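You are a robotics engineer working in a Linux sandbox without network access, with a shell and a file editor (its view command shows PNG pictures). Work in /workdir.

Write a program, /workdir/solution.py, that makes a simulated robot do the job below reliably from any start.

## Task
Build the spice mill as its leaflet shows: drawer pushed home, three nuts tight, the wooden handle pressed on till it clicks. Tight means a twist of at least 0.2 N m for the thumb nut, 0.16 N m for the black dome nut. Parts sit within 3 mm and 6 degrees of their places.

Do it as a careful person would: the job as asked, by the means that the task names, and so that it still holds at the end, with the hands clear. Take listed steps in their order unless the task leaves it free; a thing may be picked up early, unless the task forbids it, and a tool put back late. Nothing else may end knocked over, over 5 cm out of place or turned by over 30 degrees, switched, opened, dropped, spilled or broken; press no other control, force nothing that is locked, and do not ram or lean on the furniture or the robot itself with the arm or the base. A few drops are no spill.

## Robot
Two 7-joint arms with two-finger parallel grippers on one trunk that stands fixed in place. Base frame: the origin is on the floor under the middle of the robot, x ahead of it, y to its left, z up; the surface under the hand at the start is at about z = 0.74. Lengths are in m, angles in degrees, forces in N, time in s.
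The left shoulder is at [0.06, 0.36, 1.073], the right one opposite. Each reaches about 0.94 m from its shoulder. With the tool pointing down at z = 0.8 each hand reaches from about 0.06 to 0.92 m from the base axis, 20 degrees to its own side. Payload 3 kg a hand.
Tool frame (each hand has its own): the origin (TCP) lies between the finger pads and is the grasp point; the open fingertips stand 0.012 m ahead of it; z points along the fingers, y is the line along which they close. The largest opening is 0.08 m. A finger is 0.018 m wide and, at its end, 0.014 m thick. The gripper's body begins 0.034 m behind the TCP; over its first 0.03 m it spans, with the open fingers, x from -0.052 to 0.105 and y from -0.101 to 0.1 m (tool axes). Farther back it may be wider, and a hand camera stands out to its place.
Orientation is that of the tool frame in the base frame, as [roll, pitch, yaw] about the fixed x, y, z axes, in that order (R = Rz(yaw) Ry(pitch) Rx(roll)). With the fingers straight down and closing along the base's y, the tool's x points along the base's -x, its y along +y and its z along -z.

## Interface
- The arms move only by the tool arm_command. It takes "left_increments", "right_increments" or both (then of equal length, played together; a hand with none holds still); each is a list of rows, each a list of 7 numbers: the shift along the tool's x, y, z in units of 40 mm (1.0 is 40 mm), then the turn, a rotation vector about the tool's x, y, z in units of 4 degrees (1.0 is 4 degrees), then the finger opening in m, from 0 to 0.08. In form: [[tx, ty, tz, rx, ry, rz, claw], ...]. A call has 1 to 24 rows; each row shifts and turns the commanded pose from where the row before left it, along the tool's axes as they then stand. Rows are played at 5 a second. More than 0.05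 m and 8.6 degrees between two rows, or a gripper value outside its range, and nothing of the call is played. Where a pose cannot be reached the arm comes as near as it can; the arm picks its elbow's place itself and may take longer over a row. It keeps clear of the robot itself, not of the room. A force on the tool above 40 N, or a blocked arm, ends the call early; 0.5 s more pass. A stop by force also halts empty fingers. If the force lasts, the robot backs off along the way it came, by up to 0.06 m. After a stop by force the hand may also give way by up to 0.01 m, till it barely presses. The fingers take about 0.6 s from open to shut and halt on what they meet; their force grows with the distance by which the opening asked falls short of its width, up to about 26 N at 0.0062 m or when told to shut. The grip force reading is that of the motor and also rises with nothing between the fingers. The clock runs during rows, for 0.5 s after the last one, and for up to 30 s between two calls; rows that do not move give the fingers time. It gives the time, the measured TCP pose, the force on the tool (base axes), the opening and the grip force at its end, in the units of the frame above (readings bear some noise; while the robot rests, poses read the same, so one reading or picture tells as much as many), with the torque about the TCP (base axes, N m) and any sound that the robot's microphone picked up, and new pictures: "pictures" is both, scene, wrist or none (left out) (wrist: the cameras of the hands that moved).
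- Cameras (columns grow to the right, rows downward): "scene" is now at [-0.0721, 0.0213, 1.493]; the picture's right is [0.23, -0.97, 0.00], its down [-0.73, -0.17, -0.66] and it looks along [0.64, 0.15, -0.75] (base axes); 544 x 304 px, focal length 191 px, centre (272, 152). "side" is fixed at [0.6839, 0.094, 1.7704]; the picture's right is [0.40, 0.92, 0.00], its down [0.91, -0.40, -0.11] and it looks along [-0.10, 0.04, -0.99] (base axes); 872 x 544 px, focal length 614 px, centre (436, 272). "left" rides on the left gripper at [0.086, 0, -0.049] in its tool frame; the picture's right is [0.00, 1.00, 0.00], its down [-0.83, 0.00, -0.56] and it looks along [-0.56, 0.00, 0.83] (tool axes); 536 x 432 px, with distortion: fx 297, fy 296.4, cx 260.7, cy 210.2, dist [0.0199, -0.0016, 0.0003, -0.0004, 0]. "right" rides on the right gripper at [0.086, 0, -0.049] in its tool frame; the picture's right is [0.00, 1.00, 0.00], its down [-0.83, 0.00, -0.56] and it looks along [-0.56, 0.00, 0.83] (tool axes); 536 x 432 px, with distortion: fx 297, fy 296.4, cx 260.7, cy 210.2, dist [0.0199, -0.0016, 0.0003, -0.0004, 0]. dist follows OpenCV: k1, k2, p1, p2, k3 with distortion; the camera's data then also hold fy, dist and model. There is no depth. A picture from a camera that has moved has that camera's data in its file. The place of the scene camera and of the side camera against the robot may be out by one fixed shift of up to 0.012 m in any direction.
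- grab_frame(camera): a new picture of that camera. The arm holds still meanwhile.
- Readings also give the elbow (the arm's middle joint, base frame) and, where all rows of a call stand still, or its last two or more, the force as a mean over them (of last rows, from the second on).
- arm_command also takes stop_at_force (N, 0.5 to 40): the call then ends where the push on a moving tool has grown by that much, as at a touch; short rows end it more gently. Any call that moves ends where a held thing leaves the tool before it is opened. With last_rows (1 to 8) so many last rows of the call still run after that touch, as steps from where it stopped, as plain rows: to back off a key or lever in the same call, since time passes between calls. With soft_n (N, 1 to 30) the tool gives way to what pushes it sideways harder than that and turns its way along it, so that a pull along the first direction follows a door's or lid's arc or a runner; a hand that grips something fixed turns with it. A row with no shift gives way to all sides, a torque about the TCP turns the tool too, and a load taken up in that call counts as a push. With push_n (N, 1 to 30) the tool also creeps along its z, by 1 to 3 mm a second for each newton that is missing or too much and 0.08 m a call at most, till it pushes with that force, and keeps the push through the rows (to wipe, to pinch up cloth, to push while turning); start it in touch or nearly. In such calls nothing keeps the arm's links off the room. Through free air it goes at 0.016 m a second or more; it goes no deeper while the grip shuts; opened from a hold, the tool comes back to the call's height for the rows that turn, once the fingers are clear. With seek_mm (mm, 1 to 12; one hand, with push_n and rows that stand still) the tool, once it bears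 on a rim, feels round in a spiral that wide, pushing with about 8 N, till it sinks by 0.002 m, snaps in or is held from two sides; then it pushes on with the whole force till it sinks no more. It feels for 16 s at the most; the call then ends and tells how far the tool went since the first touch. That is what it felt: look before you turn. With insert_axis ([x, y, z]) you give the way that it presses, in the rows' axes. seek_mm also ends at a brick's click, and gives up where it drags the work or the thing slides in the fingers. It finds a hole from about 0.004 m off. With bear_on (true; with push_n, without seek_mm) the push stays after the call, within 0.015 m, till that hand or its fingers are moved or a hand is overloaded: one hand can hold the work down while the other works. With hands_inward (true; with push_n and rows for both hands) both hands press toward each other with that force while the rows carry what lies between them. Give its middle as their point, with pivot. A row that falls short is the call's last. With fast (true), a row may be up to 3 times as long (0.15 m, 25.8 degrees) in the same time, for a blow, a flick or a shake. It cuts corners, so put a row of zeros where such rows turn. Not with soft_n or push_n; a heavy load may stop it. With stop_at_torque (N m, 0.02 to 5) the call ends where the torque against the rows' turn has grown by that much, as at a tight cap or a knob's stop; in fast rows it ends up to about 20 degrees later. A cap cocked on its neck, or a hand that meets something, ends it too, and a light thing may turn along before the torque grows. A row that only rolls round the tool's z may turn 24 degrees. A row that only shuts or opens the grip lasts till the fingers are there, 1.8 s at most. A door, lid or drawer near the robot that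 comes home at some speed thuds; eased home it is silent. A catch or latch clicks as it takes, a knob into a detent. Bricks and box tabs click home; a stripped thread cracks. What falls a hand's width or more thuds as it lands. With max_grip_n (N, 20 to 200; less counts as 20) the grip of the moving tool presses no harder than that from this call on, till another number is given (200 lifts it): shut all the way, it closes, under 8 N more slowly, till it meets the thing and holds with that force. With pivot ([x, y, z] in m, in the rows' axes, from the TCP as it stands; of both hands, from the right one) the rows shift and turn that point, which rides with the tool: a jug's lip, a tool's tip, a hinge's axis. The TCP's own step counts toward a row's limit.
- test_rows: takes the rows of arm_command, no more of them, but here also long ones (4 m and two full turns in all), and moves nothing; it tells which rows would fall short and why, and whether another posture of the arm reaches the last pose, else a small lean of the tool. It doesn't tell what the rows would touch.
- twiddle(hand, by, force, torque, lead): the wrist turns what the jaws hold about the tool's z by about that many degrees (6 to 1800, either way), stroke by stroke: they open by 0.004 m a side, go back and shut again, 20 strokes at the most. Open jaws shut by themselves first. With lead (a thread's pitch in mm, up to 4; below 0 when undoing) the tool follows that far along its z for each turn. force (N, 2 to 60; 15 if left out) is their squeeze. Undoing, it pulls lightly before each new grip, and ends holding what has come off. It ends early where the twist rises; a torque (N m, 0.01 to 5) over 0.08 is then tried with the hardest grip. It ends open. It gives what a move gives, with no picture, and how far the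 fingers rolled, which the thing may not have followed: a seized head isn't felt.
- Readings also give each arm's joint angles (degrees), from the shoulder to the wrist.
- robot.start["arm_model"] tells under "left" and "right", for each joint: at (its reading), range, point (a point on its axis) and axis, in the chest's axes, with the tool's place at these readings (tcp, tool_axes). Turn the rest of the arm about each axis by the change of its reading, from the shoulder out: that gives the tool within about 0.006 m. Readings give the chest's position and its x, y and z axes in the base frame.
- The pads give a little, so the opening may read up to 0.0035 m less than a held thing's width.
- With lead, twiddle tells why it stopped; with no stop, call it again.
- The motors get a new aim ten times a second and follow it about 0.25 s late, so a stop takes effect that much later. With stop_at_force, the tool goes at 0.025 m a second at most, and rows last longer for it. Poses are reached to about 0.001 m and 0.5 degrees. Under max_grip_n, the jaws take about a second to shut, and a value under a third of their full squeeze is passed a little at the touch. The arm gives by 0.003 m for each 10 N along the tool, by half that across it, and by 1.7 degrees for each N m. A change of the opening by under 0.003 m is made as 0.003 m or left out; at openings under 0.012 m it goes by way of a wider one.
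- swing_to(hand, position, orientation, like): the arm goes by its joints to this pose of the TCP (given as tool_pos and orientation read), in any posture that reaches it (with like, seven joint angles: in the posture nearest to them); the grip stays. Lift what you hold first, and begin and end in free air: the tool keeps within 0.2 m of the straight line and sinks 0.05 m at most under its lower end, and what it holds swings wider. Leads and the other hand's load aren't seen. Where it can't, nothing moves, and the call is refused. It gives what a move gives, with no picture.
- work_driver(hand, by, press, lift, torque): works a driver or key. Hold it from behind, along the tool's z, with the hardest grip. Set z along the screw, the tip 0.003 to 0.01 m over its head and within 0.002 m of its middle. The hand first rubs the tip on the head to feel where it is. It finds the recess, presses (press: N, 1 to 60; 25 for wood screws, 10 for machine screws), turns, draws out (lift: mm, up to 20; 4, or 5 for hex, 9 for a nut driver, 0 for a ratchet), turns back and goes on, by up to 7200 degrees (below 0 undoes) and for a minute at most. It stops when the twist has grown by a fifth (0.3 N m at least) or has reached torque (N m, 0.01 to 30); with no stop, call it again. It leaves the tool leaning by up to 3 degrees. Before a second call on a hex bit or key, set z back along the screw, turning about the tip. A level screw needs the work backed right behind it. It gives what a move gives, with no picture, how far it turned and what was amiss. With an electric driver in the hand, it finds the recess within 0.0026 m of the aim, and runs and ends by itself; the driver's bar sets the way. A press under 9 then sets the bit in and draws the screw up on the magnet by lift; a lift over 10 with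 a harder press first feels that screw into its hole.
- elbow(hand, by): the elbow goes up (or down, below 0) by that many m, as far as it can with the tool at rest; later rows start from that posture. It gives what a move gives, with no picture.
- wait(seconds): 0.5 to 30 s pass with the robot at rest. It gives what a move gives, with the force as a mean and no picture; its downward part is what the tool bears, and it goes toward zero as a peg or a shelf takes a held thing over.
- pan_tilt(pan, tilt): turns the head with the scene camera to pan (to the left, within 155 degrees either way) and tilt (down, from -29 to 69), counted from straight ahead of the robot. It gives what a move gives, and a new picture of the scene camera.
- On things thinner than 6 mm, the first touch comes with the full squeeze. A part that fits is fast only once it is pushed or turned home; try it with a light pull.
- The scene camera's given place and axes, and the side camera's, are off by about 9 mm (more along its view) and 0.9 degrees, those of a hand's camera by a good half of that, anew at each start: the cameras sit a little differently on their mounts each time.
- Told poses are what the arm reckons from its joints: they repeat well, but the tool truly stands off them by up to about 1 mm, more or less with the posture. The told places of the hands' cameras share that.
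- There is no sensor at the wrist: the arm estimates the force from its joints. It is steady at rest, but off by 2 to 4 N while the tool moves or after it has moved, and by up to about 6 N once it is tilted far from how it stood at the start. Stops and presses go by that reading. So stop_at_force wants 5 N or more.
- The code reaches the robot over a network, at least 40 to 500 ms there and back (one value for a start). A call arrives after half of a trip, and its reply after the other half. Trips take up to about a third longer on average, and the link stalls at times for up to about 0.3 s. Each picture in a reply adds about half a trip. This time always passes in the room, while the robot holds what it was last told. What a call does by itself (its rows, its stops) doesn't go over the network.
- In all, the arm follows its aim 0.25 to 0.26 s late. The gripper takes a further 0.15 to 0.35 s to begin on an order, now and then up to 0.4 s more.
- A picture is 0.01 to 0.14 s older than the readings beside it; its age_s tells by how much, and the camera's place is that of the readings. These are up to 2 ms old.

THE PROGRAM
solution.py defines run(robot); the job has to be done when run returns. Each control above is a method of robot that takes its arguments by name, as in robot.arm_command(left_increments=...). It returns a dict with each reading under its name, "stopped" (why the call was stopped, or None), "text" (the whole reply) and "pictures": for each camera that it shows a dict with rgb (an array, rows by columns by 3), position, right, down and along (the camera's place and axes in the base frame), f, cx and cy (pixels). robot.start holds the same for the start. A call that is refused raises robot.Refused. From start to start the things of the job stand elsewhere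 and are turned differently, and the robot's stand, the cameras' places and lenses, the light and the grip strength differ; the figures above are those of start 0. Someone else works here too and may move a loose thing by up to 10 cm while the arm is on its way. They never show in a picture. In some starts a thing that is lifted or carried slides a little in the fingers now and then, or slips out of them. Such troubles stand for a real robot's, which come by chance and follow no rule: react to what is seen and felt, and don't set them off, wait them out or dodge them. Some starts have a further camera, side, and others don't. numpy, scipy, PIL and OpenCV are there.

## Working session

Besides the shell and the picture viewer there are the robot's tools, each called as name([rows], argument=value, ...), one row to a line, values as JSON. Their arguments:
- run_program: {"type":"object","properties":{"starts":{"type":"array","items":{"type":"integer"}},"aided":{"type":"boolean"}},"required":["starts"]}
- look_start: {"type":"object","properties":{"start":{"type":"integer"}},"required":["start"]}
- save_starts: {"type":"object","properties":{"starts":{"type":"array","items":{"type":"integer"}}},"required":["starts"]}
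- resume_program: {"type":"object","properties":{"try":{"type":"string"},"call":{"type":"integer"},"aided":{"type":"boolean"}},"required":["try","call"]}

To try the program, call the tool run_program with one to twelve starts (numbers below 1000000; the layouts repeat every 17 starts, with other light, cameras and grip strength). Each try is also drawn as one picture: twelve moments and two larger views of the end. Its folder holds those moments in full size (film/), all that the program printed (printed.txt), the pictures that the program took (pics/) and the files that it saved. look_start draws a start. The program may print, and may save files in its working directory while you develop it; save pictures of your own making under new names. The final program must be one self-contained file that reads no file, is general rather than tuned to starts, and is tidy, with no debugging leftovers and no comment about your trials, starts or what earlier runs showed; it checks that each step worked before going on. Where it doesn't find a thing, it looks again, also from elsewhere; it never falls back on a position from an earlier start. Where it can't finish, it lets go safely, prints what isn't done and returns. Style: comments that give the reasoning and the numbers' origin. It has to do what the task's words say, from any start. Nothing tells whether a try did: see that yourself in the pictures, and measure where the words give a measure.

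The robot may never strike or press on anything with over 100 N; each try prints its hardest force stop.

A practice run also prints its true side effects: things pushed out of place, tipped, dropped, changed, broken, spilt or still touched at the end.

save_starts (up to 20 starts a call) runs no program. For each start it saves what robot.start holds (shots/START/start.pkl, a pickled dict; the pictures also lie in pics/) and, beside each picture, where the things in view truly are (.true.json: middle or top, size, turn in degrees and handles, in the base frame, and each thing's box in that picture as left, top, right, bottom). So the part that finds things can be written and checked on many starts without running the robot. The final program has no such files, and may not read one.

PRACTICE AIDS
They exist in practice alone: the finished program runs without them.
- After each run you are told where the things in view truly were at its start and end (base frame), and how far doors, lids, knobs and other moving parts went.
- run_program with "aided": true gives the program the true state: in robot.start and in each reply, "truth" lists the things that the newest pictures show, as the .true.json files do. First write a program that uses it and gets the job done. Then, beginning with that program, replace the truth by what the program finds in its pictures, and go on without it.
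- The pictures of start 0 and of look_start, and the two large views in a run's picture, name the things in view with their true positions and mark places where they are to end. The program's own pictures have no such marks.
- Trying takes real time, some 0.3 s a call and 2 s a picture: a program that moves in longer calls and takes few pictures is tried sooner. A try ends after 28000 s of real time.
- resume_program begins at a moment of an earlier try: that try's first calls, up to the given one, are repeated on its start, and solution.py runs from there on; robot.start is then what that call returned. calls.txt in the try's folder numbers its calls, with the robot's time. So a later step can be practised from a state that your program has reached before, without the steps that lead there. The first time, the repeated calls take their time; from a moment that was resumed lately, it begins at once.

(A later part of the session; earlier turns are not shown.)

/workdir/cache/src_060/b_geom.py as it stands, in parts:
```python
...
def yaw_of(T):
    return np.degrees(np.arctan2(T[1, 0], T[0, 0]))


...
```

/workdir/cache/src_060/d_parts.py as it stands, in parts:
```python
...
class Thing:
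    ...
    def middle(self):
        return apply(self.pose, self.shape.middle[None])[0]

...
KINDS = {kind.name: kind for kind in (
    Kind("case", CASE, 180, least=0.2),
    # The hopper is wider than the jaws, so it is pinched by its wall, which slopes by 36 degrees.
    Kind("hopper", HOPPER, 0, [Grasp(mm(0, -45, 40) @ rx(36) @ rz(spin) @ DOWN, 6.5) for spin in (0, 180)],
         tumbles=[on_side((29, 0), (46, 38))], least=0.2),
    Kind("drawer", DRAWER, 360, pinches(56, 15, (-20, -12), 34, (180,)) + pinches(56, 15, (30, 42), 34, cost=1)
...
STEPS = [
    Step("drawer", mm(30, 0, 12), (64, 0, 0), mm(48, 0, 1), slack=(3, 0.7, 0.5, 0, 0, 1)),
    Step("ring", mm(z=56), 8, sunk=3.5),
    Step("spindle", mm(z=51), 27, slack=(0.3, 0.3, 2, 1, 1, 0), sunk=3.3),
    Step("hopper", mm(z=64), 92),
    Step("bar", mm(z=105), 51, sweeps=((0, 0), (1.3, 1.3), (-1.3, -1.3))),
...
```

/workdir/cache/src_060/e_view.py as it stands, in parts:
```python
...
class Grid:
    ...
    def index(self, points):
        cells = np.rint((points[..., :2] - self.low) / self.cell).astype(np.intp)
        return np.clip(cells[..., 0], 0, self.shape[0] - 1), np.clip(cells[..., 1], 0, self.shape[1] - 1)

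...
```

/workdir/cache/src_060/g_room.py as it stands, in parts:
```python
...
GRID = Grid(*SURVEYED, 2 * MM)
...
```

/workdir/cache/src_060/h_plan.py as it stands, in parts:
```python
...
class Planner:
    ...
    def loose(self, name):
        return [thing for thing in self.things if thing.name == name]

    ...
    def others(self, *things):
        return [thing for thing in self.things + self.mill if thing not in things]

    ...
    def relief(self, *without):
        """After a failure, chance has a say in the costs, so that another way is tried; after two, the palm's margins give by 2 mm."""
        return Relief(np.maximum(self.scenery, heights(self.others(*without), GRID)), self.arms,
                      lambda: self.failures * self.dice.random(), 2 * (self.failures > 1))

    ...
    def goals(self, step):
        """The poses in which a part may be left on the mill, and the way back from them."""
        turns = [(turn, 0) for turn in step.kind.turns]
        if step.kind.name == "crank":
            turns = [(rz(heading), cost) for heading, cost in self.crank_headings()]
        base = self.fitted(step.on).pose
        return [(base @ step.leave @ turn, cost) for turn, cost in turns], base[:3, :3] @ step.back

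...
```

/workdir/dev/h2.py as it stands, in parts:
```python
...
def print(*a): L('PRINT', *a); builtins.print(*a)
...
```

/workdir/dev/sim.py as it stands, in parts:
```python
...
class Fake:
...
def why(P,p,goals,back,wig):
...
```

```bash
cd /workdir; cat src/d_parts.py src/g_room.py
```

```text
# ---------------------------------------------------------------------------
# The kit.  Sizes were measured in close pictures of the parts.  Each origin
# is the middle of the underside; the case's +x is its open end.
# ---------------------------------------------------------------------------

CASE = Shape([Box((-78, 78), (-55, 55), (0, 12), "black"), Box((-72, 72), (-47.5, 47.5), (12, 50), "walnut"),
              Box((-78, 78), (-55, 55), (50, 64), "walnut")]
             + [Lathe([(0, 64), (6, 64), (6, 105), (3, 105), (3, 124), (0, 124)], "steel", mm(x)) for x in (-64, 64)],
             [Box((-40, 90), (-28, 28), (12, 50)), rod(23.4, 56, 64), rod(4.3, 50, 56)], step=3)
DRAWER = Shape([Box((-63.5, 38), (-27.5, 27.5), (0, 35.5), "wood"), Box((38, 44.4), (-27.5, 27.5), (0, 35.5), "walnut"),
                Lathe([(0, 44.4), (4, 44.4), (4, 55.5), (8.5, 55.5), (8.5, 64.5), (0, 64.5)], "brass",
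                      mm(z=17.7) @ ry(90))],
               [Box((-60, 34.5), (-24, 24), (3, 35.5))], step=3)
RING = Shape([tube(17.2, 22.7, 0, 21, "iron")])
SPINDLE = Shape([Lathe([(0, 0), (4, 0), (4, 8), (15.6, 8), (8.2, 25), (0, 25)], "iron"), rod(4, 25, 82, "steel"),
                 Box((-3, 3), (-3, 3), (82, 91), "steel"), rod(3, 91, 103.5, "steel")])
HOPPER = Shape([Lathe([(23.5, 0), (29, 0), (29, 14), (46, 38), (46, 40), (43, 40), (22, 15), (22, 13)], "copper")], step=3)
BAR = Shape([Box((-76, 76), (-11, 11), (0, 8), "black")], [rod(4.6, 0, 8), rod(3.9, 0, 8, at=mm(-64)), rod(3.9, 0, 8, at=mm(64))])
NUT = Shape([Lathe([(4, 0), (7.3, 0), (7.3, 5.2), (12.9, 5.2), (12.9, 15), (4, 15)], "brass")])
WASHER = Shape([tube(5, 13, 0, 4, "white")])
COLLAR = Shape([tube(4.7, 12.3, 0, 15, None), tube(4.7, 12.3, 15, 15.5, "steel")])
CRANK = Shape([Box((-12, 12), (-12, 12), (0, 10), "red"), Box((12, 91), (-7, 7), (0, 4), "red"), rod(3, 4, 22, "steel", mm(83.5))],
              [Box((-3.4, 3.4), (-3.4, 3.4), (0, 10))])
DOME = Shape([Lathe([(3, 0), (12.7, 0), (12.7, 12), (11.5, 16.5), (9.5, 18.5), (6.5, 20.5), (3.5, 21.6), (0, 22), (0, 15), (3, 15)], "black")])
HANDLE = Shape([Lathe([(2.8, 0), (9, 0), (9, 18.5), (14, 22.65), (14, 31), (13.4, 33), (12.3, 34.5), (10.5, 35.5), (0, 36), (0, 20), (2.8, 20)], "wood")])
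REST = Shape([Box((-35, -25), (-80, 80), (0, 14), "wood"), Box((25, 35), (-80, 80), (0, 14), "wood"), Box((-25, 25), (-7, 7), (0, 7), "wood")], step=3)
HOLDER = Shape([Box((-25, 25), (-25, 25), (0, 18), "wood")], [rod(5, 0, 18)], step=3)


def lying(shape, height, roll=0.0, pitch=0.0):
    """The pose of a shape that is rolled and pitched, with its middle so many mm above the table."""
    return mm(z=height) @ ry(pitch) @ rx(roll) @ shift(*-shape.middle)


def on_side(a, b):
    """The pose of a round part that lies on two (radius, height) points of its outline, the first at the origin."""
    return ry(np.degrees(np.arctan2(b[1] - a[1], b[0] - a[0]))) @ mm(-a[0], 0, -a[1])


class Grasp:
    """The tool's pose in a part's frame, and the part's width there in mm.
    A grasp that is not `firm` serves only to move the part about on the table."""

    def __init__(self, pose, width, cost=0.0, firm=True, room=10):
        self.pose, self.width, self.cost, self.firm = pose, width * MM, cost, firm
        self.opening = (width + room) * MM


def fingertips(tip, lean=0, x=0, spin=0):
    """The tool with its fingertips' lowest corner `tip` mm up.  A positive lean lifts the camera."""
    a = np.radians(lean)
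    return mm(x, 0, tip + 12 * np.cos(a) + 9 * abs(np.sin(a))) @ rz(spin) @ ry(lean) @ DOWN


def pinches(width, tip, leans, x=0, spins=(0,), cost=0, firm=True):
    return [Grasp(fingertips(tip, lean, x, spin), width, cost + (lean / 25) ** 2, firm) for lean in leans for spin in spins]


def round_pinches(width, tip, tippy=False):
    """Beyond these leans the camera or the hand's back would meet the table.  At the steepest ones a part hides
    its seat from the camera, so it is put down and gripped anew unless it is `tippy`.
    Out of a tight corner, it is taken off its middle by fingers that are hardly open."""
    return (pinches(width, tip, (0, 15, -12, -21, 28)) + pinches(width, tip, (40, 50), firm=tippy)
            + [Grasp(fingertips(tip, lean, x), width, 6, False, 6) for lean in (0, -21, 28, 50) for x in (-5, 5)])


def side_pinches(rest, width, x, slants=((50, 0), (40, 0), (-21, 180), (25, 0), (0, 0), (0, 180), (25, 180))):
    """Pinches of a part that lies on its side.  To stand it up, the hand has to lean both there and on the mill."""
    return [Grasp(inv(rest) @ fingertips(1.5, lean, x, spin), width, 6 + rank / 2) for rank, (lean, spin) in enumerate(slants)]


def end_pinches(rest, length, x):
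    """A round part that has rolled against something is free at its two ends."""
    return side_pinches(rest, length, x, product((0, 25, -21, 50), (90, 270)))


def upturned_pinches(rest, width, tip):
    """Pinches of a part that stands on its head; it has to be turned over before it is fitted."""
    return [Grasp(inv(rest) @ fingertips(tip, lean), width, 12 + abs(lean) / 15, False) for lean in (0, 15, -12, 28)]


def pin_pinches():
    """The crank's pin between the fingertips, which may lean to either side of the crank by as much as it has rolled over."""
    return [Grasp(mm(83.5, 0, 5 + 9 * abs(np.sin(np.radians(lean)))) @ rz(spin) @ ry(lean) @ DOWN @ mm(z=-12), 6, 3 + abs(lean) / 50, False)
            for lean in (0, 19, -19, 38, 52) for spin in (90, 270)]


class Kind:
    """`period` is the turn after which a part looks the same (0 if it is round).  `rests` are the ways it may
    lie about, and `tumbles` further ones after a mishap.  A find needs the `least` evidence,
    which is about half of what such a part shows in a survey."""

    def __init__(self, name, shape, period, grasps=(), rests=(np.eye(4),), tumbles=(), count=1, least=0.3):
        self.name, self.shape, self.period, self.count, self.least = name, shape, period, count, least
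        self.grasps = sorted(grasps, key=lambda grasp: grasp.cost)
        self.rests, self.tumbles = ([shift(*-apply(T, shape.middle[None])[0, :2]) @ T for T in poses] for poses in (rests, tumbles))
        self.turns = rz(np.arange(0, 360, period or 15))


class Thing:
    def __init__(self, kind, pose):
        self.kind, self.name, self.shape, self.pose = kind, kind.name, kind.shape, pose
        self.turned = 0   # how far a nut has been screwed on

    @property
    def middle(self):
        return apply(self.pose, self.shape.middle[None])[0]

    @property
    def doubt(self):
        """How far it may be from where the finder puts it, in mm and degrees.  The crank may lean on other things."""
        heading = 3 if self.kind.period else 8 if tilt_of(self.pose) > 20 else 0
        return np.array((2, 2, 3, 8, 6, 4) if self.name == "crank" else (2, 2, 0, 0, 0, heading), float)


# Fingers stay clear of what a part sinks into or is laid on, and the palm stays above the spindle's top.
HANDLE_LIES, SPINDLE_LIES = on_side((9, 0), (14, 22.65)), on_side((15.6, 8), (3, 103.5))
NUT_LIES, DOME_LIES = on_side((12.9, 5.2), (12.9, 15)), on_side((12.7, 0), (12.7, 12))
NUT_ON_HEAD, DOME_ON_HEAD, HANDLE_ON_HEAD = (mm(z=height) @ rx(180) for height in (15, 22, 36))
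ON_RAILS = np.eye(4), mm(z=14)
NECK = Kind("neck", Shape([rod(7.3, 14, 15, "brass")], step=1), 0)   # the top of a nut that stands on its head
KINDS = {kind.name: kind for kind in (
    Kind("case", CASE, 180, least=0.2),
    # The hopper is wider than the jaws, so it is pinched by its wall, which slopes by 36 degrees.
    Kind("hopper", HOPPER, 0, [Grasp(mm(0, -45, 40) @ rx(36) @ rz(spin) @ DOWN, 6.5) for spin in (0, 180)],
         tumbles=[on_side((29, 0), (46, 38))], least=0.2),
    Kind("drawer", DRAWER, 360, pinches(56, 15, (-20, -12), 34, (180,)) + pinches(56, 15, (30, 42), 34, cost=1)
         + pinches(56, 15, (0, 30), -5, (0, 180), 3) + pinches(10, 27.5, (0, 25), 39.5, (90, 270), 4, False), least=0.17),
    Kind("bar", BAR, 180, pinches(22, 1.2, (0, 15), 40, (180,)) + pinches(22, 1.2, (0, 15, 37), 40, cost=0.5), ON_RAILS),
    # A crank that has rolled over is held by its pin, or by the ends of its hub above the arm, and laid flat.
    Kind("crank", CRANK, 360, pinches(24, 2, (0, 15, -15, 28, 40)) + pinches(24, 2, (0, 15, -15, 28, 40, 50), spins=(180,)) + pinches(14, 1, (0, 25), 45, (0, 180), 3)
         + pin_pinches() + pinches(24, 5, (0, 20, -20, 37, -37), spins=(90, 270), cost=3, firm=False),
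         [lying(CRANK, *way) for way in ((11,), (26,), (21, 0, 11), (15, 38), (15, -38), (22, 38, -8), (22, -38, -8))], least=0.26),
    # At 37 degrees a corner of the fingertip is right under the grasp point.
    Kind("washer", WASHER, 0, pinches(25.5, 1, (0, 37)), ON_RAILS),
    Kind("ring", RING, 0, round_pinches(45.5, 10), least=0.26),
    Kind("nut", NUT, 0, round_pinches(26.6, 4.5) + side_pinches(NUT_LIES, 26.6, 7) + end_pinches(NUT_LIES, 15, 2.3)
         + upturned_pinches(NUT_ON_HEAD, 26.6, 1.5), tumbles=[NUT_LIES, NUT_ON_HEAD, on_side((7.3, 0), (12.9, 5.2))], count=2),
    Kind("spindle", SPINDLE, 0, round_pinches(8, 63, tippy=True) + side_pinches(SPINDLE_LIES, 8, 44),
         tumbles=[SPINDLE_LIES, on_side((4, 0), (15.6, 5.2))], least=0.17),
    Kind("dome", DOME, 0, round_pinches(25.4, 3) + side_pinches(DOME_LIES, 25.4, 12) + end_pinches(DOME_LIES, 22, 11)
         + upturned_pinches(DOME_ON_HEAD, 25.4, 9), tumbles=[DOME_LIES, DOME_ON_HEAD]),
    Kind("collar", COLLAR, 0, round_pinches(24.6, 4), least=0.2),
    Kind("rest", REST, 180, least=0.2),
    Kind("holder", HOLDER, 90, least=0.2),
    # The handle lies on its head and the end of its stem, so the hand leans both there and on the mill.
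    # At a negative lean the camera sees the pin from the side and cannot tell how far off it is.
    Kind("handle", HANDLE, 0, [Grasp(mm(z=27) @ ry(lean) @ DOWN @ mm(z=-2.5), 28, cost)
                               for lean, cost in ((52, 0), (66, 0), (38, 1), (78, 1.5), (105, 4), (-52, 5), (-66, 6), (-38, 6), (-78, 7), (-105, 8))]
         + end_pinches(HANDLE_LIES, 38, 15.6) + upturned_pinches(HANDLE_ON_HEAD, 18, 22) + pinches(28, 21, (0,), cost=9, firm=False),
         [HANDLE_LIES], [np.eye(4), HANDLE_ON_HEAD], least=0.24),
)}


# Sideways offsets in mm to try when a part meets a rim: the closest holes here take a part from 0.7 mm off.
NUDGES = np.array([(r * np.cos(a), r * np.sin(a)) for r, n in ((1, 6), (2, 10), (3.1, 12), (4.4, 15)) for a in np.arange(n) * 2 * np.pi / n])


class Step:
    """A part's seat in the frame of what it goes `on`, the pose in which the hand lets go of it, and the way in mm
    back from there to where it is clear of the mill.  `slack` is its play when let go, in mm and degrees.
    It has `sunk` when it is within so many mm of that pose, which is well below the last rim that it can meet.
    On a rim it may `search` so many mm to the sides."""

    def __init__(self, name, seat, back, leave=np.eye(4), sweeps=((0, 0),), slack=(0.5, 0.5, 2, 0, 0, 0), sunk=5, search=5, on="case"):
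        self.kind, self.seat, self.leave, self.sunk = KINDS[name], seat, leave @ seat, sunk * MM
        self.nudges = NUDGES[norm(NUDGES, axis=1) < search]
        self.sweeps, self.swivel, self.slack, self.on = sweeps, np.abs(sweeps).max(), slack, on
        self.back = np.array(back if np.ndim(back) else (0, 0, back)) * MM


# The leaflet's order.  Nuts slide on till 6 mm over their seats, where the thread begins.  A sweep is the
# turn in which a part is set on and that to which it is then swivelled: the bar has two studs to meet, and
# the crank's square hole, with 15 degrees of play, must drop over the square somewhere within 77 degrees.
CRANK_SLACK = (0.5, 0.5, 1.5, 1, 4, 6)
STEPS = [
    Step("drawer", mm(30, 0, 12), (64, 0, 0), mm(48, 0, 1), slack=(3, 0.7, 0.5, 0, 0, 1)),
    Step("ring", mm(z=56), 8, sunk=3.5),
    Step("spindle", mm(z=51), 27, slack=(0.3, 0.3, 2, 1, 1, 0), sunk=3.3),
    Step("hopper", mm(z=64), 92),
    Step("bar", mm(z=105), 51, sweeps=((0, 0), (1.3, 1.3), (-1.3, -1.3))),
    Step("nut", mm(64, 0, 113), 6.4, mm(z=5.6), sunk=3),
    Step("nut", mm(-64, 0, 113), 6.4, mm(z=5.6), sunk=3),
    Step("washer", mm(z=113), 43),
    Step("collar", mm(z=117), 39),
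    Step("crank", mm(z=133), 23, sweeps=((-39, 38),), slack=CRANK_SLACK),
    Step("dome", mm(z=143), 7, mm(z=6), sunk=3.5),
    # A long search would turn the crank away under the handle.
    Step("handle", mm(83.5, 0, 4), 16, mm(z=2), slack=(0.7, 0.7, 4, 0, 0, 0), search=2.5, on="crank"),
]
# ---------------------------------------------------------------------------
# The room, as a map of heights above the table.
# ---------------------------------------------------------------------------

GRID = Grid(*SURVEYED, 2 * MM)
CEILING = 0.27   # nothing on the table is taller; the hands start above this


def depths(view, views):
    """For each pixel the depth at which its pattern matches that of two or more neighbouring views, else 0."""
    near = sorted(views, key=lambda other: apart(other.pose, view.pose) + 0.3 * norm(other.pose[:3, 2] - view.pose[:3, 2]))[1:6]
    best, found, half = np.ones_like(view.pattern), np.zeros_like(view.pattern), np.diag([0.5, 0.5, 1])
    for nearness in np.linspace(1 / 0.16, 1 / 0.6, 80):
        total = 0
        for other in near:
            T = inv(other.pose) @ view.pose
            homography = half @ other.lens @ (T[:3, :3] + np.outer(T[:3, 3], [0, 0, nearness])) @ inv(half @ view.lens)
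            total = total + warp(other.pattern, homography, best.shape)
        match = blur(total * view.pattern, 5)
        found[match > best], best = 1 / nearness, np.maximum(match, best)
    return cv2.resize(cv2.erode(found, disc(4)), view.clear.shape[::-1], interpolation=cv2.INTER_NEAREST)


def scenery(views, things):
    """Where the table is, and the heights of all that is no part of the kit.
    The air is free wherever a camera saw through it, to the bare table or to a matched pattern."""
    known = cv2.dilate(np.uint8(heights(things, GRID) > 0), disc(10))
    bare, seen = (sum(view.from_above(getattr(view, mask), GRID).astype(int) for view in views) for mask in ("bare", "clear"))
    # Patches of the table's colour on other things are small, and so are knots and the gaps between planks.
    table = np.uint8(bare > 0.5 * seen) | known
    for change, radius in (cv2.MORPH_OPEN, 4), (cv2.MORPH_CLOSE, 6), (cv2.MORPH_OPEN, 12):
        table = cv2.morphologyEx(table, change, disc(radius))
    labels = cv2.connectedComponents(table)[1]
    table = np.uint8(labels == np.bincount(labels[labels > 0]).argmax())
    top, points = np.full(GRID.shape, CEILING, np.float32), GRID.points(*np.indices(GRID.shape))
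    for view in views:
        on_table = warp(table, inv(view.plane(GRID, TABLE)), view.clear.shape)
        free = depths(view, views) - 6 * MM if (view.clear > on_table).mean() > 0.2 else np.zeros(on_table.shape, "f")
        free = np.where(on_table, np.float32(cv2.erode(view.bare, disc(2))), free * view.clear)
        depth = np.float32((points - view.eye) @ view.pose[:3, 2])
        for z in np.arange(0, CEILING, 0.01):
            limit = view.from_above(free, GRID, TABLE + z, cv2.INTER_NEAREST)
            top[(limit > np.abs(depth + z * view.pose[2, 2])) & (top > z)] = z
    top[(table > 0) & (top < 0.05)] = 0
    top = cv2.dilate(top * (1 - known), disc(1)) * (1 - known)
    top[:int(np.median(table.argmax(0))) + 12] = 0   # between the robot and the table
    top[:, table.sum(0) < 0.1 / GRID.cell] = 2       # beside the table there may be a wall
    return table > 0, top


class Way:
    """How an arm gets to work: it swings to `hover`, arriving in the posture `joints`, and goes on straight to `tool`."""

    def __init__(self, arm, joints, hover, tool, opening, cost):
        self.arm, self.joints, self.hover, self.tool, self.opening, self.cost = arm, joints, hover, tool, opening, cost


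def cheapest(ways):
    return min(filter(None, ways), key=lambda way: way.cost, default=None)


class Relief:
    """Tests of what stays clear of the room and of the other arm.  Margins are in mm."""

    def __init__(self, top, arms, luck, give):
        top[0, np.abs(GRID.points(0, np.arange(GRID.shape[1]))[:, 1]) < 0.2] = 0.4   # the trunk
        self.top, self.luck, self.give = top, luck, give
        self.rivals = {arm: other.bulk(other.park_joints) for arm, other in (arms, arms[::-1])}

    @remembered
    def grown(self, margin):
        return cv2.dilate(self.top, disc(margin * MM / GRID.cell + 0.5))

    def clears(self, points, beside, above):
        return (points[..., 2] - TABLE - above * MM > self.grown(beside)[GRID.index(points)]).all(-1)

    def clears_arm(self, arm, joints, hand=True, margin=20):
        balls = arm.balls(np.nan_to_num(joints))
        skin = (balls[..., None, :3] + balls[..., None, 3:] * COMPASS).reshape(len(joints), -1, 3)
        own, rival = (arm.bulk(np.nan_to_num(joints)) if hand else balls)[:, :, None], self.rivals[arm]
        gap = norm(own[..., :3] - rival[:, :3], axis=-1) - own[..., 3] - rival[:, 3]
        return np.isfinite(joints).all(1) & self.clears(skin, margin, margin / 2) & (gap > 0.75 * margin * MM).all((1, 2))

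    def tightness(self, poses, opening):
        """A cost for how close the hand comes to things along the poses."""
        path = np.array([poses[0]] + [between(a, b, share) for a, b in zip(poses, poses[1:]) for share in (0.33, 0.67, 1)])
        tips, palm = (apply(path, points).reshape(-1, 3) for points in (finger_points(opening), PALM_POINTS))
        if not (self.clears(tips, 2, 0.3) and self.clears(palm, 4 - self.give, 2.5 - self.give)):
            return np.inf
        return np.dot([1.5, 6, 1.5, 0.5], [not self.clears(*test) for test in ((tips, 6, 0.3), (palm, 4, 2.5), (palm, 10, 3), (palm, 20, 3))])

    def way(self, arm, poses, opening, cost=0.0, tool=None, hand=True):
        """The easiest way for an arm along the poses, or None.  It works at the last one, or else at `tool`."""
        cost += self.tightness(poses, opening)
        joints = arm.postures(poses[0]) if cost < np.inf else []
        if not len(joints):
            return None
        far = ((joints - arm.joints) ** 2).sum(1) / 250 ** 2
        best = np.argsort(arm.strain(joints) + far)[:24]
        track = joints = joints[best]
        strain = np.zeros(len(joints))
        for T in poses:
            track = arm.follow(track, T)
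            strain = np.where(self.clears_arm(arm, track, hand), np.maximum(strain, arm.strain(track)), np.inf)
            if strain.min() == np.inf:
                return None
        k = np.argmin(strain + far[best])
        return Way(arm, joints[k], poses[0], poses[-1] if tool is None else tool, opening, cost + strain[k] + far[best][k] + self.luck())

    def swings(self, arm, a, b, body, wary):
        """Whether the swing between two postures is clear.  Unless wary, it may leave a place tighter than the margins."""
        path = np.linspace(a, b, 50)
        if not (self.clears_arm(arm, path) if wary else self.clears_arm(arm, path[8:], margin=2)).all():
            return False
        tools = arm.frames(path)[-1]
        at = tools[:, :3, 3]
        # swing_to refuses to stray by 0.2 m from the straight line or to sink by 0.05 m.
        return (norm(at - np.linspace(at[0], at[-1], 50), axis=1).max() < 0.17 and at[:, 2].min() > at[[0, -1], 2].min() - 0.04
                and self.clears(apply(tools, body), *((14, 12) if wary else (3, 3))).all())

    def route(self, arm, joints, goal, body):
        """The lowest clear way to a posture, if any: a pose to rise to, and the postures to swing through.
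        Where no single swing is clear, a tree of swings is grown through random postures on the way."""
        starts, ends, dice = [(arm.joints, arm.tool)], [(joints, goal)], np.random.default_rng(0)
        for stops, z in product((starts, ends), (0.025, 0.025, 0.03, 0.04, 0.05, 0.06)):
            q, T = stops[-1]
            stops.append((arm.follow(q, shift(z=z) @ T), shift(z=z) @ T))
        ends[1:] = [(q, T) for q, T in ends[1:] if self.swings(arm, joints, q, body, False)]
        for wary in True, False:
            for (a, start), (b, end) in sorted(product(starts, ends), key=lambda pair: pair[0][1][2, 3] + pair[1][1][2, 3]):
                if self.swings(arm, a, b, body, wary):
                    return start, [(b, end), (joints, goal)]
            tree = [(start, [(a, start)]) for a, start in starts if np.isfinite(a).all()]
            for breadth in np.linspace(0, 40, 400):
                q = arm.joints + dice.uniform(0.1, 0.9) * (joints - arm.joints) + dice.normal(0, breadth, 7)
                T = arm.frames(q)[-1]
                if arm.play(q).min() < 6 or q[3] < 42 or T[2, 2] > -0.3 or not self.swings(arm, q, q, body, True):
                    continue
                for start, stops in sorted(tree, key=lambda branch: norm(branch[1][-1][0] - q) + 60 * len(branch[1]))[:12]:
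                    if self.swings(arm, stops[-1][0], q, body, wary):
                        for b, end in ends:
                            if self.swings(arm, b, q, body, wary):
                                return start, [*stops[1:], (q, T), (b, end), (joints, goal)]
                        tree.append((start, [*stops, (q, T)]))
                        break
        return None
```

```bash
cd /workdir; cat dev/k1.py; echo ------; cat dev/sim.py; echo -----; cat dev/simall.sh; cut -c1-200 runs/061_start148/log.txt | head -80
```

```text
import sys; sys.argv=sys.argv[:1]
exec(open('sim.py').read().replace("__name__=='__main__'","0"))
st=ld('/workdir/runs/058_start125/state0.pkl'); S=6; LAYOUT=layout(S); F=Fake(S); B=Planner(F)
B.things,B.mill=([Thing(KINDS[n],T) for n,T in st[k]] for k in('things','mill')); B.table,B.scenery=st['table'],st['scenery']
d=B.loose('drawer')[0]
for dx,dy,yaw in (0,0,0),(-2,1,0),(2,0,0),(0,2,0),(0,-2,0),(0,0,1),(0,0,-1),(0,0,3),(0,0,-3),(-4,0,0),(4,0,0):
    B.mill[0].pose=shift(.540,.105,TABLE)@mm(dx,dy)@rz(-60+yaw); R=B.relief(d)
    print(dx,dy,yaw,[(w and (w.arm.side,round(w.cost,1),round(tilt_of(w.tool@DOWN)))) for w in (B.to_knob(R,x) for x in (143,142,141,138,144,146))])
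print('z')
for z in -1.2,-0.6,0.6:
    B.mill[0].pose=shift(.540,.105,TABLE+z*MM)@rz(-60); R=B.relief(d); print(z,bool(B.to_knob(R,142)))
------
# kinematics-only dry run of the Builder:  python sim.py [-v] starts...
ONLY='abcdefghij'
exec(open('lib.py').read())
VERB='-v' in sys.argv
class Fake:
    Refused=KeyError
    def __init__(s,k):
        s.start=start(k%17); s.R=dict(s.start); s.R['stopped']=None; s.K={h:Arm(s,h) for h in('left','right')}; s.T={h:s.K[h].tool for h in s.K}; s.hold={h:0 for h in s.K}; s.log=[]; s.swings=0; s.high=0
    def put(s,h,T,q=None):
        K=s.K[h]; old=np.array(s.R[h+'_joint angles'])
        if q is None: q=K.follow(old,T)
        if not np.isfinite(q).all():
            if not s.log or s.log[-1]!='edge': s.log.append('edge')
            q=old
        s.T[h]=T; s.R=dict(s.R); s.R[h+'_joint angles']=list(q); s.R[h+'_tool_pos']=list(T[:3,3]); s.R[h+'_orientation']=list(Rotation.from_matrix(T[:3,:3]).as_euler('xyz',degrees=True)); s.R['stopped']=None; s.R['heard']=None
    def swing_to(s,hand,position,orientation,like):
        s.swings+=1; s.put(hand,pose(position,Rotation.from_euler('xyz',orientation,degrees=True).as_matrix()),np.array(like)); return s.R
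    def arm_command(s,**k):
        h='left' if 'left_increments' in k else 'right'; T=s.T[h]
        for r in k[h+'_increments']:
            assert norm(r[:3])*.04<=.05 and norm(r[3:6])*4<=(24 if norm(r[:5])<1e-9 else 8.6),r
            T=T@twist(np.r_[np.array(r[:3])*.04,np.radians(r[3:6])*4]); q=np.array(s.R[h+'_joint angles']); q[6]+=s.K[h].signs[6]*r[5]*4
            s.put(h,T,q if norm(r[:5])<.01 and abs(q[6]+45)<160 else None)
        c=r[6]; w=s.hold[h]
        s.R[h+'_gripper_width']=(min(c,-w) if w<0 else max(c,w))
        s.waited=getattr(s,'waited',0)+1
        if s.waited>15:
            for x in s.K: s.R[x+'_mean force']=[50,30*(-1)**s.waited,0]
        if 'push_n' in k: s.R['heard']='snap'
        if 'stop_at_torque' in k: s.R['stopped']='torque'
        return s.R
    def twiddle(s,hand,by,**k): s.put(hand,mm(z=-by/360)@s.T[hand]); s.R['fingers rolled']=by; s.R['stopped']='the twist rose'; return s.R
    def wait(s,seconds):
        for h in s.K: s.R[h+'_mean force']=[0,0,0]
        s.waited=0; return s.R
def why(P,p,goals,back,wig):
    R=P.relief(p); out=f'top{int(R.clears(skin_toward(p, p.middle + [0, 0, 9])[0], 0, -4))}'
    n=np.zeros(6,int)
    for g in p.kind.grasps:
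        for T in p.pose@p.kind.turns@g.pose:
            path=np.array([T,T@mm(z=-25),T@mm(z=-50),T@HOVER]); ti=R.clears(apply(path,finger_points(g.opening)).reshape(-1,3),2,.3); pa=R.clears(apply(path,PALM_POINTS).reshape(-1,3),4,2.5)
            n[0]+=1; n[1]+=ti; n[2]+=pa; n[3]+=ti and pa
            if ti and pa:
                n[4]+=any(len(a.postures(T)) and len(a.postures(T@HOVER)) for a in P.arms); n[5]+=any(bool(R.way(a,[T@HOVER,T],g.opening)) for a in P.arms)
    return f'{p.pose[:3,3].round(3)} {out} all/tips/palm/both/ik/way {n} seat {sum(bool(P.to_goal(R,a,goals,g,back,wig)) for g in p.kind.grasps for a in P.arms)}'
def fit(*a,**k): pass
import types; Arm.look=lambda s: types.SimpleNamespace(eye=np.zeros(3))
class Dry(Builder):
    def look_at_mill(s,step): s.over_mill()
    def survey(s):
        if s.mill:
            if len([t for t in s.others() if t.name=='nut'])<2 and not any(c.middle[2]>TABLE+.014 for c in s.loose('crank')):
                s.things+=[Thing(KINDS['nut'],shift(*t['centre'][:2],TABLE)) for t in truth(S) if t['name']=='thumb nut' and all(norm(n.middle[:2]-t['centre'][:2])>.02 for n in NUTS)]
            return
        T,s.table,s.scenery=LAYOUT; s.mill,s.things=T[:1],T[1:]
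    def measure(s,*a,**k): return True
    def examine(s,part):
        global evidence
        T=part.pose; evidence=lambda *a:0; g=s.glance; n=[]; s.glance=lambda t:n.extend(g(t)) or []; super().examine(part); part.pose=T; del s.glance
        if len(n)<3: F.log.append(f'exam {part.name} {len(n)}')
    def take(s,part,grasp,way):
        F.hold[way.arm.side]=0; g=Arm.grip
        def grip(a,o):
            if o==0: F.hold[a.side]=grasp.width-MM
            return g(a,o)
        Arm.grip=grip
        try: r=super().take(part,grasp,way)
        finally: Arm.grip=g
        if VERB or way.cost>5: F.log.append(f'{part.name}:{r.side[0]}{tilt_of(r.tool@DOWN):.0f}/{way.cost:.1f}')
        return r
    def fetch(s,step):
        try: return super().fetch(step)
        except Trouble:
            if s.loose(step.kind.name) and not s.failures: F.log.append(why(s,s.loose(step.kind.name)[0],*s.goals(step),step.swivel))
            raise
    def let_go(s,arm): F.hold[arm.side]=0; Hands.let_go(arm)
    def set_down(s,arm,places): p=arm.load; super().set_down(arm,places); F.log.append(f'ASIDE {p.name} {p.pose[:2,3].round(2)}')
    def move_case(s,*a):
        F.hold={h:-.015 for h in F.hold}; T=s.case
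        try: super().move_case(*a)
        finally: F.hold={h:0 for h in F.hold}
        if s.case is not T: F.log.append(f'case {T[:2,3].round(2)} {yaw_of(T):.0f} -> {s.case[:2,3].round(2)} {yaw_of(s.case):.0f}')
    def aim_crank(s,step,aim=0):
        F.log.append(f'az{s.crank_heading:.0f}'); F.hold={h:.0245 for h in F.hold}
        try: super().aim_crank(step,aim)
        finally: F.hold={h:0 for h in F.hold}
_route=Relief.route
def route(s,arm,*a):
    r=_route(s,arm,*a)
    if not r: F.log.append('NOWAY'); return r
    if len(r[1])>2: F.log.append(f'via{len(r[1])-2}')
    if arm.load: F.high=max(F.high,r[0][2,3],*(T[2,3] for q,T in r[1]))
    return r
Relief.route=route
def layout(s):
    T=found(s); f=f'/workdir/cache/flip{s}.pkl'
    if not os.path.exists(f): pass
    if abs(wrap(yaw_of(T[0].pose)-[t for t in truth(s) if t['name']=='mill case'][0]['yaw']))>90: T[0].pose=T[0].pose@rz(180)
    for t in T:
        if tilt_of(t.pose)<8 and t.middle[2]-t.shape.middle[2]<TABLE+.0025: t.pose=shift(*t.middle[:2],TABLE)@rz(yaw_of(t.pose))@shift(*-t.shape.middle[:2])
    return (T,*ld(f'/workdir/cache/top{s}.pkl'))
def dry(s,lay,tag=None):
    global F,S,LAYOUT,NUTS,B,print
    S=s; LAYOUT=lay; NUTS=[Thing(t.kind,t.pose) for t in lay[0] if t.name=='nut']; F=Fake(s); B=Dry(F); t0=time.time(); left=list(STEPS)
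    import builtins; print=lambda t: F.log.append('!'+t.split('failed: ')[-1]) if not F.log or F.log[-1]!='!'+t.split('failed: ')[-1] else 0
    while left and B.persist(left[0]): left.pop(0)
    B.rest(); print=builtins.print
    print(tag or s,'OK' if not left else 'FAIL '+left[0].kind.name,f'{time.time()-t0:.0f}s h{F.high-TABLE:.2f}','; '.join(F.log),flush=True)
    return not left
ATTEMPTS=2
def from_run(run):
    d=glob.glob(f'/workdir/runs/{run}*')[0]; st=ld(d+'/state0.pkl')
    return int(d.split('start')[1])%17,([Thing(KINDS[n],T) for n,T in st['mill']+st['things']],st['table'],st['scenery'])
if __name__=='__main__':
    for a in sys.argv[1:]:
        if a[0]=='r': dry(*from_run(a[1:]),a)
        elif a!='-v': dry(int(a),layout(int(a)))
-----
#!/bin/sh
cd /workdir/dev; export OMP_NUM_THREADS=1 OPENBLAS_NUM_THREADS=1; python sim.py 0 1 2 3 4 5 6 7 8 > /tmp/a.txt 2>&1 & python sim.py 9 10 11 12 13 14 15 16 > /tmp/b.txt 2>&1; wait; cat /tmp/a.txt /tmp/b.txt
  #46 survey missing [] [0.487 0.127] 59
== #46 t=52 drawer
  case move (array([0.405, 0.09 ]), 45, 'left')
   #51 measure casex1 1v edge 0.56 col 0.65 ok err [-0.1, 0.3, 0.0] yaw 0.1 tilt 0/0
   #59 measure casex1 1v edge 0.57 col 0.65 ok err [0.3, 0.9, 0.0] yaw -0.4 tilt 0/0
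  case moved [0.405 0.091] 44.6
  case move None
   #62 measure drawerx1 1v edge 0.70 col 0.33 ok err [-0.0, 1.3, -0.2] yaw -0.4 tilt 0/0
  #66 took drawer left lean 0 width 55.6 cost 0.5
   #74 measure drawerx1 1v edge 0.74 col 0.33 ok err [-0.1, 0.8, -0.2] yaw 0.1 tilt 0/0
  #74 set down
   #78 measure drawerx1 1v edge 0.63 col 0.56 ok err [-0.8, -0.4, -0.2] yaw 0.0 tilt 0/0
  #82 took drawer left lean 20 width 55.9 cost 3.2
   #101 measure casex1 1v edge 0.58 col 0.20 ok err [-0.0, -0.5, 0.0] yaw -0.2 tilt 0/0
   #101 in hand [-0.2, 0.0, -0.0] [-0.1, 0.5, 0.0] ev 0.19 err [0.6, 0.5, -0.3] yaw -0.4 tilt 0/0
    #104 feel short 1.8
   #107 measure casex2 1v edge 0.58 col 0.36 ok err [-0.8, -0.6, -1.0] yaw -0.4 tilt 0/0
   #107 measure drawerx1 1v edge 0.51 col 0.23 ok err [0.4, -0.2, 0.1] yaw -0.2 tilt 0/0
   inspect drawer [47.0, -0.2, 1.3]
   #110 measure casex2 1v edge 0.58 col 0.31 ok err [-0.4, -0.5, -1.3] yaw -0.3 tilt 0/0
   #110 measure drawerx1 1v edge 0.61 col 0.31 ok err [0.2, -0.8, 0.0] yaw -0.4 tilt 0/0
   inspect drawer [46.2, -0.1, 1.6]
    #112 feel short 5.5
   #115 measure casex2 1v edge 0.65 col 0.24 ok err [-0.2, -0.1, -1.2] yaw -0.3 tilt 0/0
   #115 measure drawerx1 1v edge 0.52 col 0.17 ok err [-0.6, -0.7, -1.3] yaw -0.3 tilt 0/0
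   inspect drawer [-0.1, 0.0, 0.2]
== #115 t=214 ring
   #118 measure ringx1 1v edge 0.69 col 0.24 ok err [-0.0, 0.4, -0.5] tilt 0/0
    #120 feel short 1.5
  #122 took ring left lean 12 width 45.1 cost 0.5
   #137 measure casex2 1v edge 0.57 col 0.34 ok err [-0.2, 0.4, -0.6] yaw -0.4 tilt 0/0
   #137 in hand [0.5, -0.2, -0.0] [0.1, 1.6, 0.0] ev 0.36 err [-0.2, 0.8, -0.6] tilt 2/0
    #139 feel short 1.6
   #142 measure casex3 1v edge 0.67 col 0.37 ok err [0.5, 0.1, -0.6] yaw -0.6 tilt 0/0
   #142 measure ringx1 1v edge 0.73 col 0.28 ok err [0.6, -0.1, -0.8] tilt 0/0
   inspect ring [-0.0, -0.2, 0.3]
== #142 t=254 spindle
   #145 measure spindlex1 1v edge 0.56 col 0.75 ok err [-0.4, -0.0, -0.3] tilt 0/0
  #149 took spindle left lean 0 width 8.1 cost 0.1
   #160 measure casex3 1v edge 0.67 col 0.41 ok err [0.3, 0.1, -0.9] yaw -0.6 tilt 0/0
   #160 in hand [0.0, -0.1, -0.2] [0.1, -1.1, 0.1] ev 0.41 err [-0.5, -0.1, -1.3] tilt 1/0
    #162 feel short 1.0
   #165 measure casex4 1v edge 0.70 col 0.46 ok err [-0.3, 0.1, -1.6] yaw -0.4 tilt 0/0
   #165 measure spindlex1 1v edge 0.59 col 0.40 ok err [-1.2, 0.2, -2.8] tilt 0/0
   inspect spindle [0.2, -0.0, -1.0]
== #165 t=288 hopper
PRINT Attempt 1 at the hopper failed: no hand can get at the hopper.
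   #211 measure casex4 5v edge 0.62 col 0.56 ok err [-0.3, -0.3, 0.0] yaw -0.3 tilt 0/0
  #211 survey missing [] [0.405 0.09 ] 45
== #211 t=340 hopper
  #219 examined hopper err [-0.6, 0.5, 0.0] tilt 0/0 heading 0
PRINT Attempt 2 at the hopper failed: no hand can get at the hopper.
   #264 measure casex4 5v edge 0.62 col 0.53 ok err [-0.3, -0.2, 0.0] yaw -0.2 tilt 0/0
  #264 survey missing [] [0.405 0.09 ] 45
== #264 t=420 hopper
== #264 t=420 spindle
   #268 measure spindlex1 1v edge 0.28 col 0.61 ok err [455.6, 179.9, -93.3] tilt 98/0
  #268 examined spindle err [455.6, 179.9, -93.3] tilt 98/0 heading -86
PRINT Attempt 3 at the hopper failed: no hand can get at the spindle.
   #313 measure casex3 5v edge 0.61 col 0.58 ok err [-0.4, -0.5, 0.0] yaw -0.3 tilt 0/0
  #313 survey missing ['spindle'] [0.405 0.09 ] 45
== #313 t=510 hopper
== #313 t=510 spindle
   #316 measure casex3 1v edge 0.62 col 0.76 ok err [-0.9, 0.5, -0.8] yaw -0.3 tilt 0/0
   #326 measure spindlex1 3v edge 0.18 col 0.39 NO err [5.0, -71.6, -93.3] tilt 98/0
PRINT Attempt 4 at the hopper failed: the spindle is not where it was.
   #371 measure casex3 5v edge 0.63 col 0.59 ok err [-0.4, -0.6, -0.8] yaw -0.3 tilt 0/0
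  #371 survey missing [] [0.405 0.089] 45
== #371 t=628 hopper
== #371 t=628 spindle
   #375 measure spindlex1 1v edge 0.35 col 0.27 ok err [433.5, 193.3, -54.1] tilt 24/0
  #375 examined spindle err [433.5, 193.3, -54.1] tilt 24/0 heading 146
   #378 measure spindlex1 1v edge 0.02 col 0.29 NO err [433.5, 193.3, -54.1] tilt 24/0
PRINT Attempt 5 at the hopper failed: the spindle is not where it was.
   #424 measure casex3 5v edge 0.63 col 0.57 ok err [-0.2, -0.5, 0.0] yaw -0.2 tilt 0/0
  #424 survey missing [] [0.405 0.09 ] 45
== #424 t=715 hopper
== #424 t=715 spindle
   #427 measure spindlex1 1v edge 0.50 col 0.48 ok err [451.7, 182.2, -54.1] tilt 24/0
  #427 examined spindle err [451.7, 182.2, -54.1] tilt 24/0 heading -89
```

```bash
cd /workdir/dev; cat > k3.py <<'E'
import sys; sys.argv=sys.argv[:1]
exec(open('sim.py').read().replace("__name__=='__main__'","0"))
st=ld('/workdir/runs/061_start148/state3.pkl'); S=12; F=Fake(S); B=Planner(F)
B.things,B.mill=([Thing(KINDS[n],T) for n,T in st[k]] for k in('things','mill')); B.table,B.scenery=st['table'],st['scenery']
p=B.loose('hopper')[0]; step=STEPS[3]; goals,back=B.goals(step)
print(why(B,p,goals,back,0))
for t in B.others(): print(t.name,t.middle.round(3),round(yaw_of(t.pose)))
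top=B.relief(p).top
im=cv2.applyColorMap(np.uint8(np.clip(top/0.15,0,1)*255),cv2.COLORMAP_JET)
i,j=GRID.index(p.middle[None]); cv2.circle(im,(int(j[0]),int(i[0])),23,(255,255,255),1)
cv2.imwrite('/workdir/pics/k3.png',cv2.resize(im[::-1,::-1],None,fx=1.3,fy=1.3))
E
python k3.py; ls ../runs/061_start148; ls ../runs/061_start148/pics | head -5
```

```text
[0.72  0.284 0.74 ] top1 all/tips/palm/both/ik/way [48 48  0  0  0  0] seat 4
hopper [0.72  0.284 0.76 ] 0
bar [ 0.639 -0.165  0.758] 105
crank [ 0.46  -0.062  0.751] 167
washer [ 0.743 -0.107  0.756] 0
nut [0.62  0.095 0.747] 0
nut [0.811 0.398 0.747] 0
dome [0.606 0.043 0.751] 0
collar [0.422 0.281 0.748] 0
rest [ 0.692 -0.151  0.747] 105
holder [0.554 0.349 0.749] 90
handle [ 0.734 -0.038  0.753] -3
case [0.405 0.09  0.8  ] 45
drawer [0.426 0.111 0.768] 45
ring [0.405 0.09  0.805] 45
spindle [0.405 0.09  0.841] 45
calls.txt
film
film.png
log.txt
pics
printed.txt
solution.py
state0.pkl
state1.pkl
state2.pkl
state3.pkl
trace.pkl
views.pkl
000_left.json
000_left.png
000_right.json
000_right.png
000_scene.json
```

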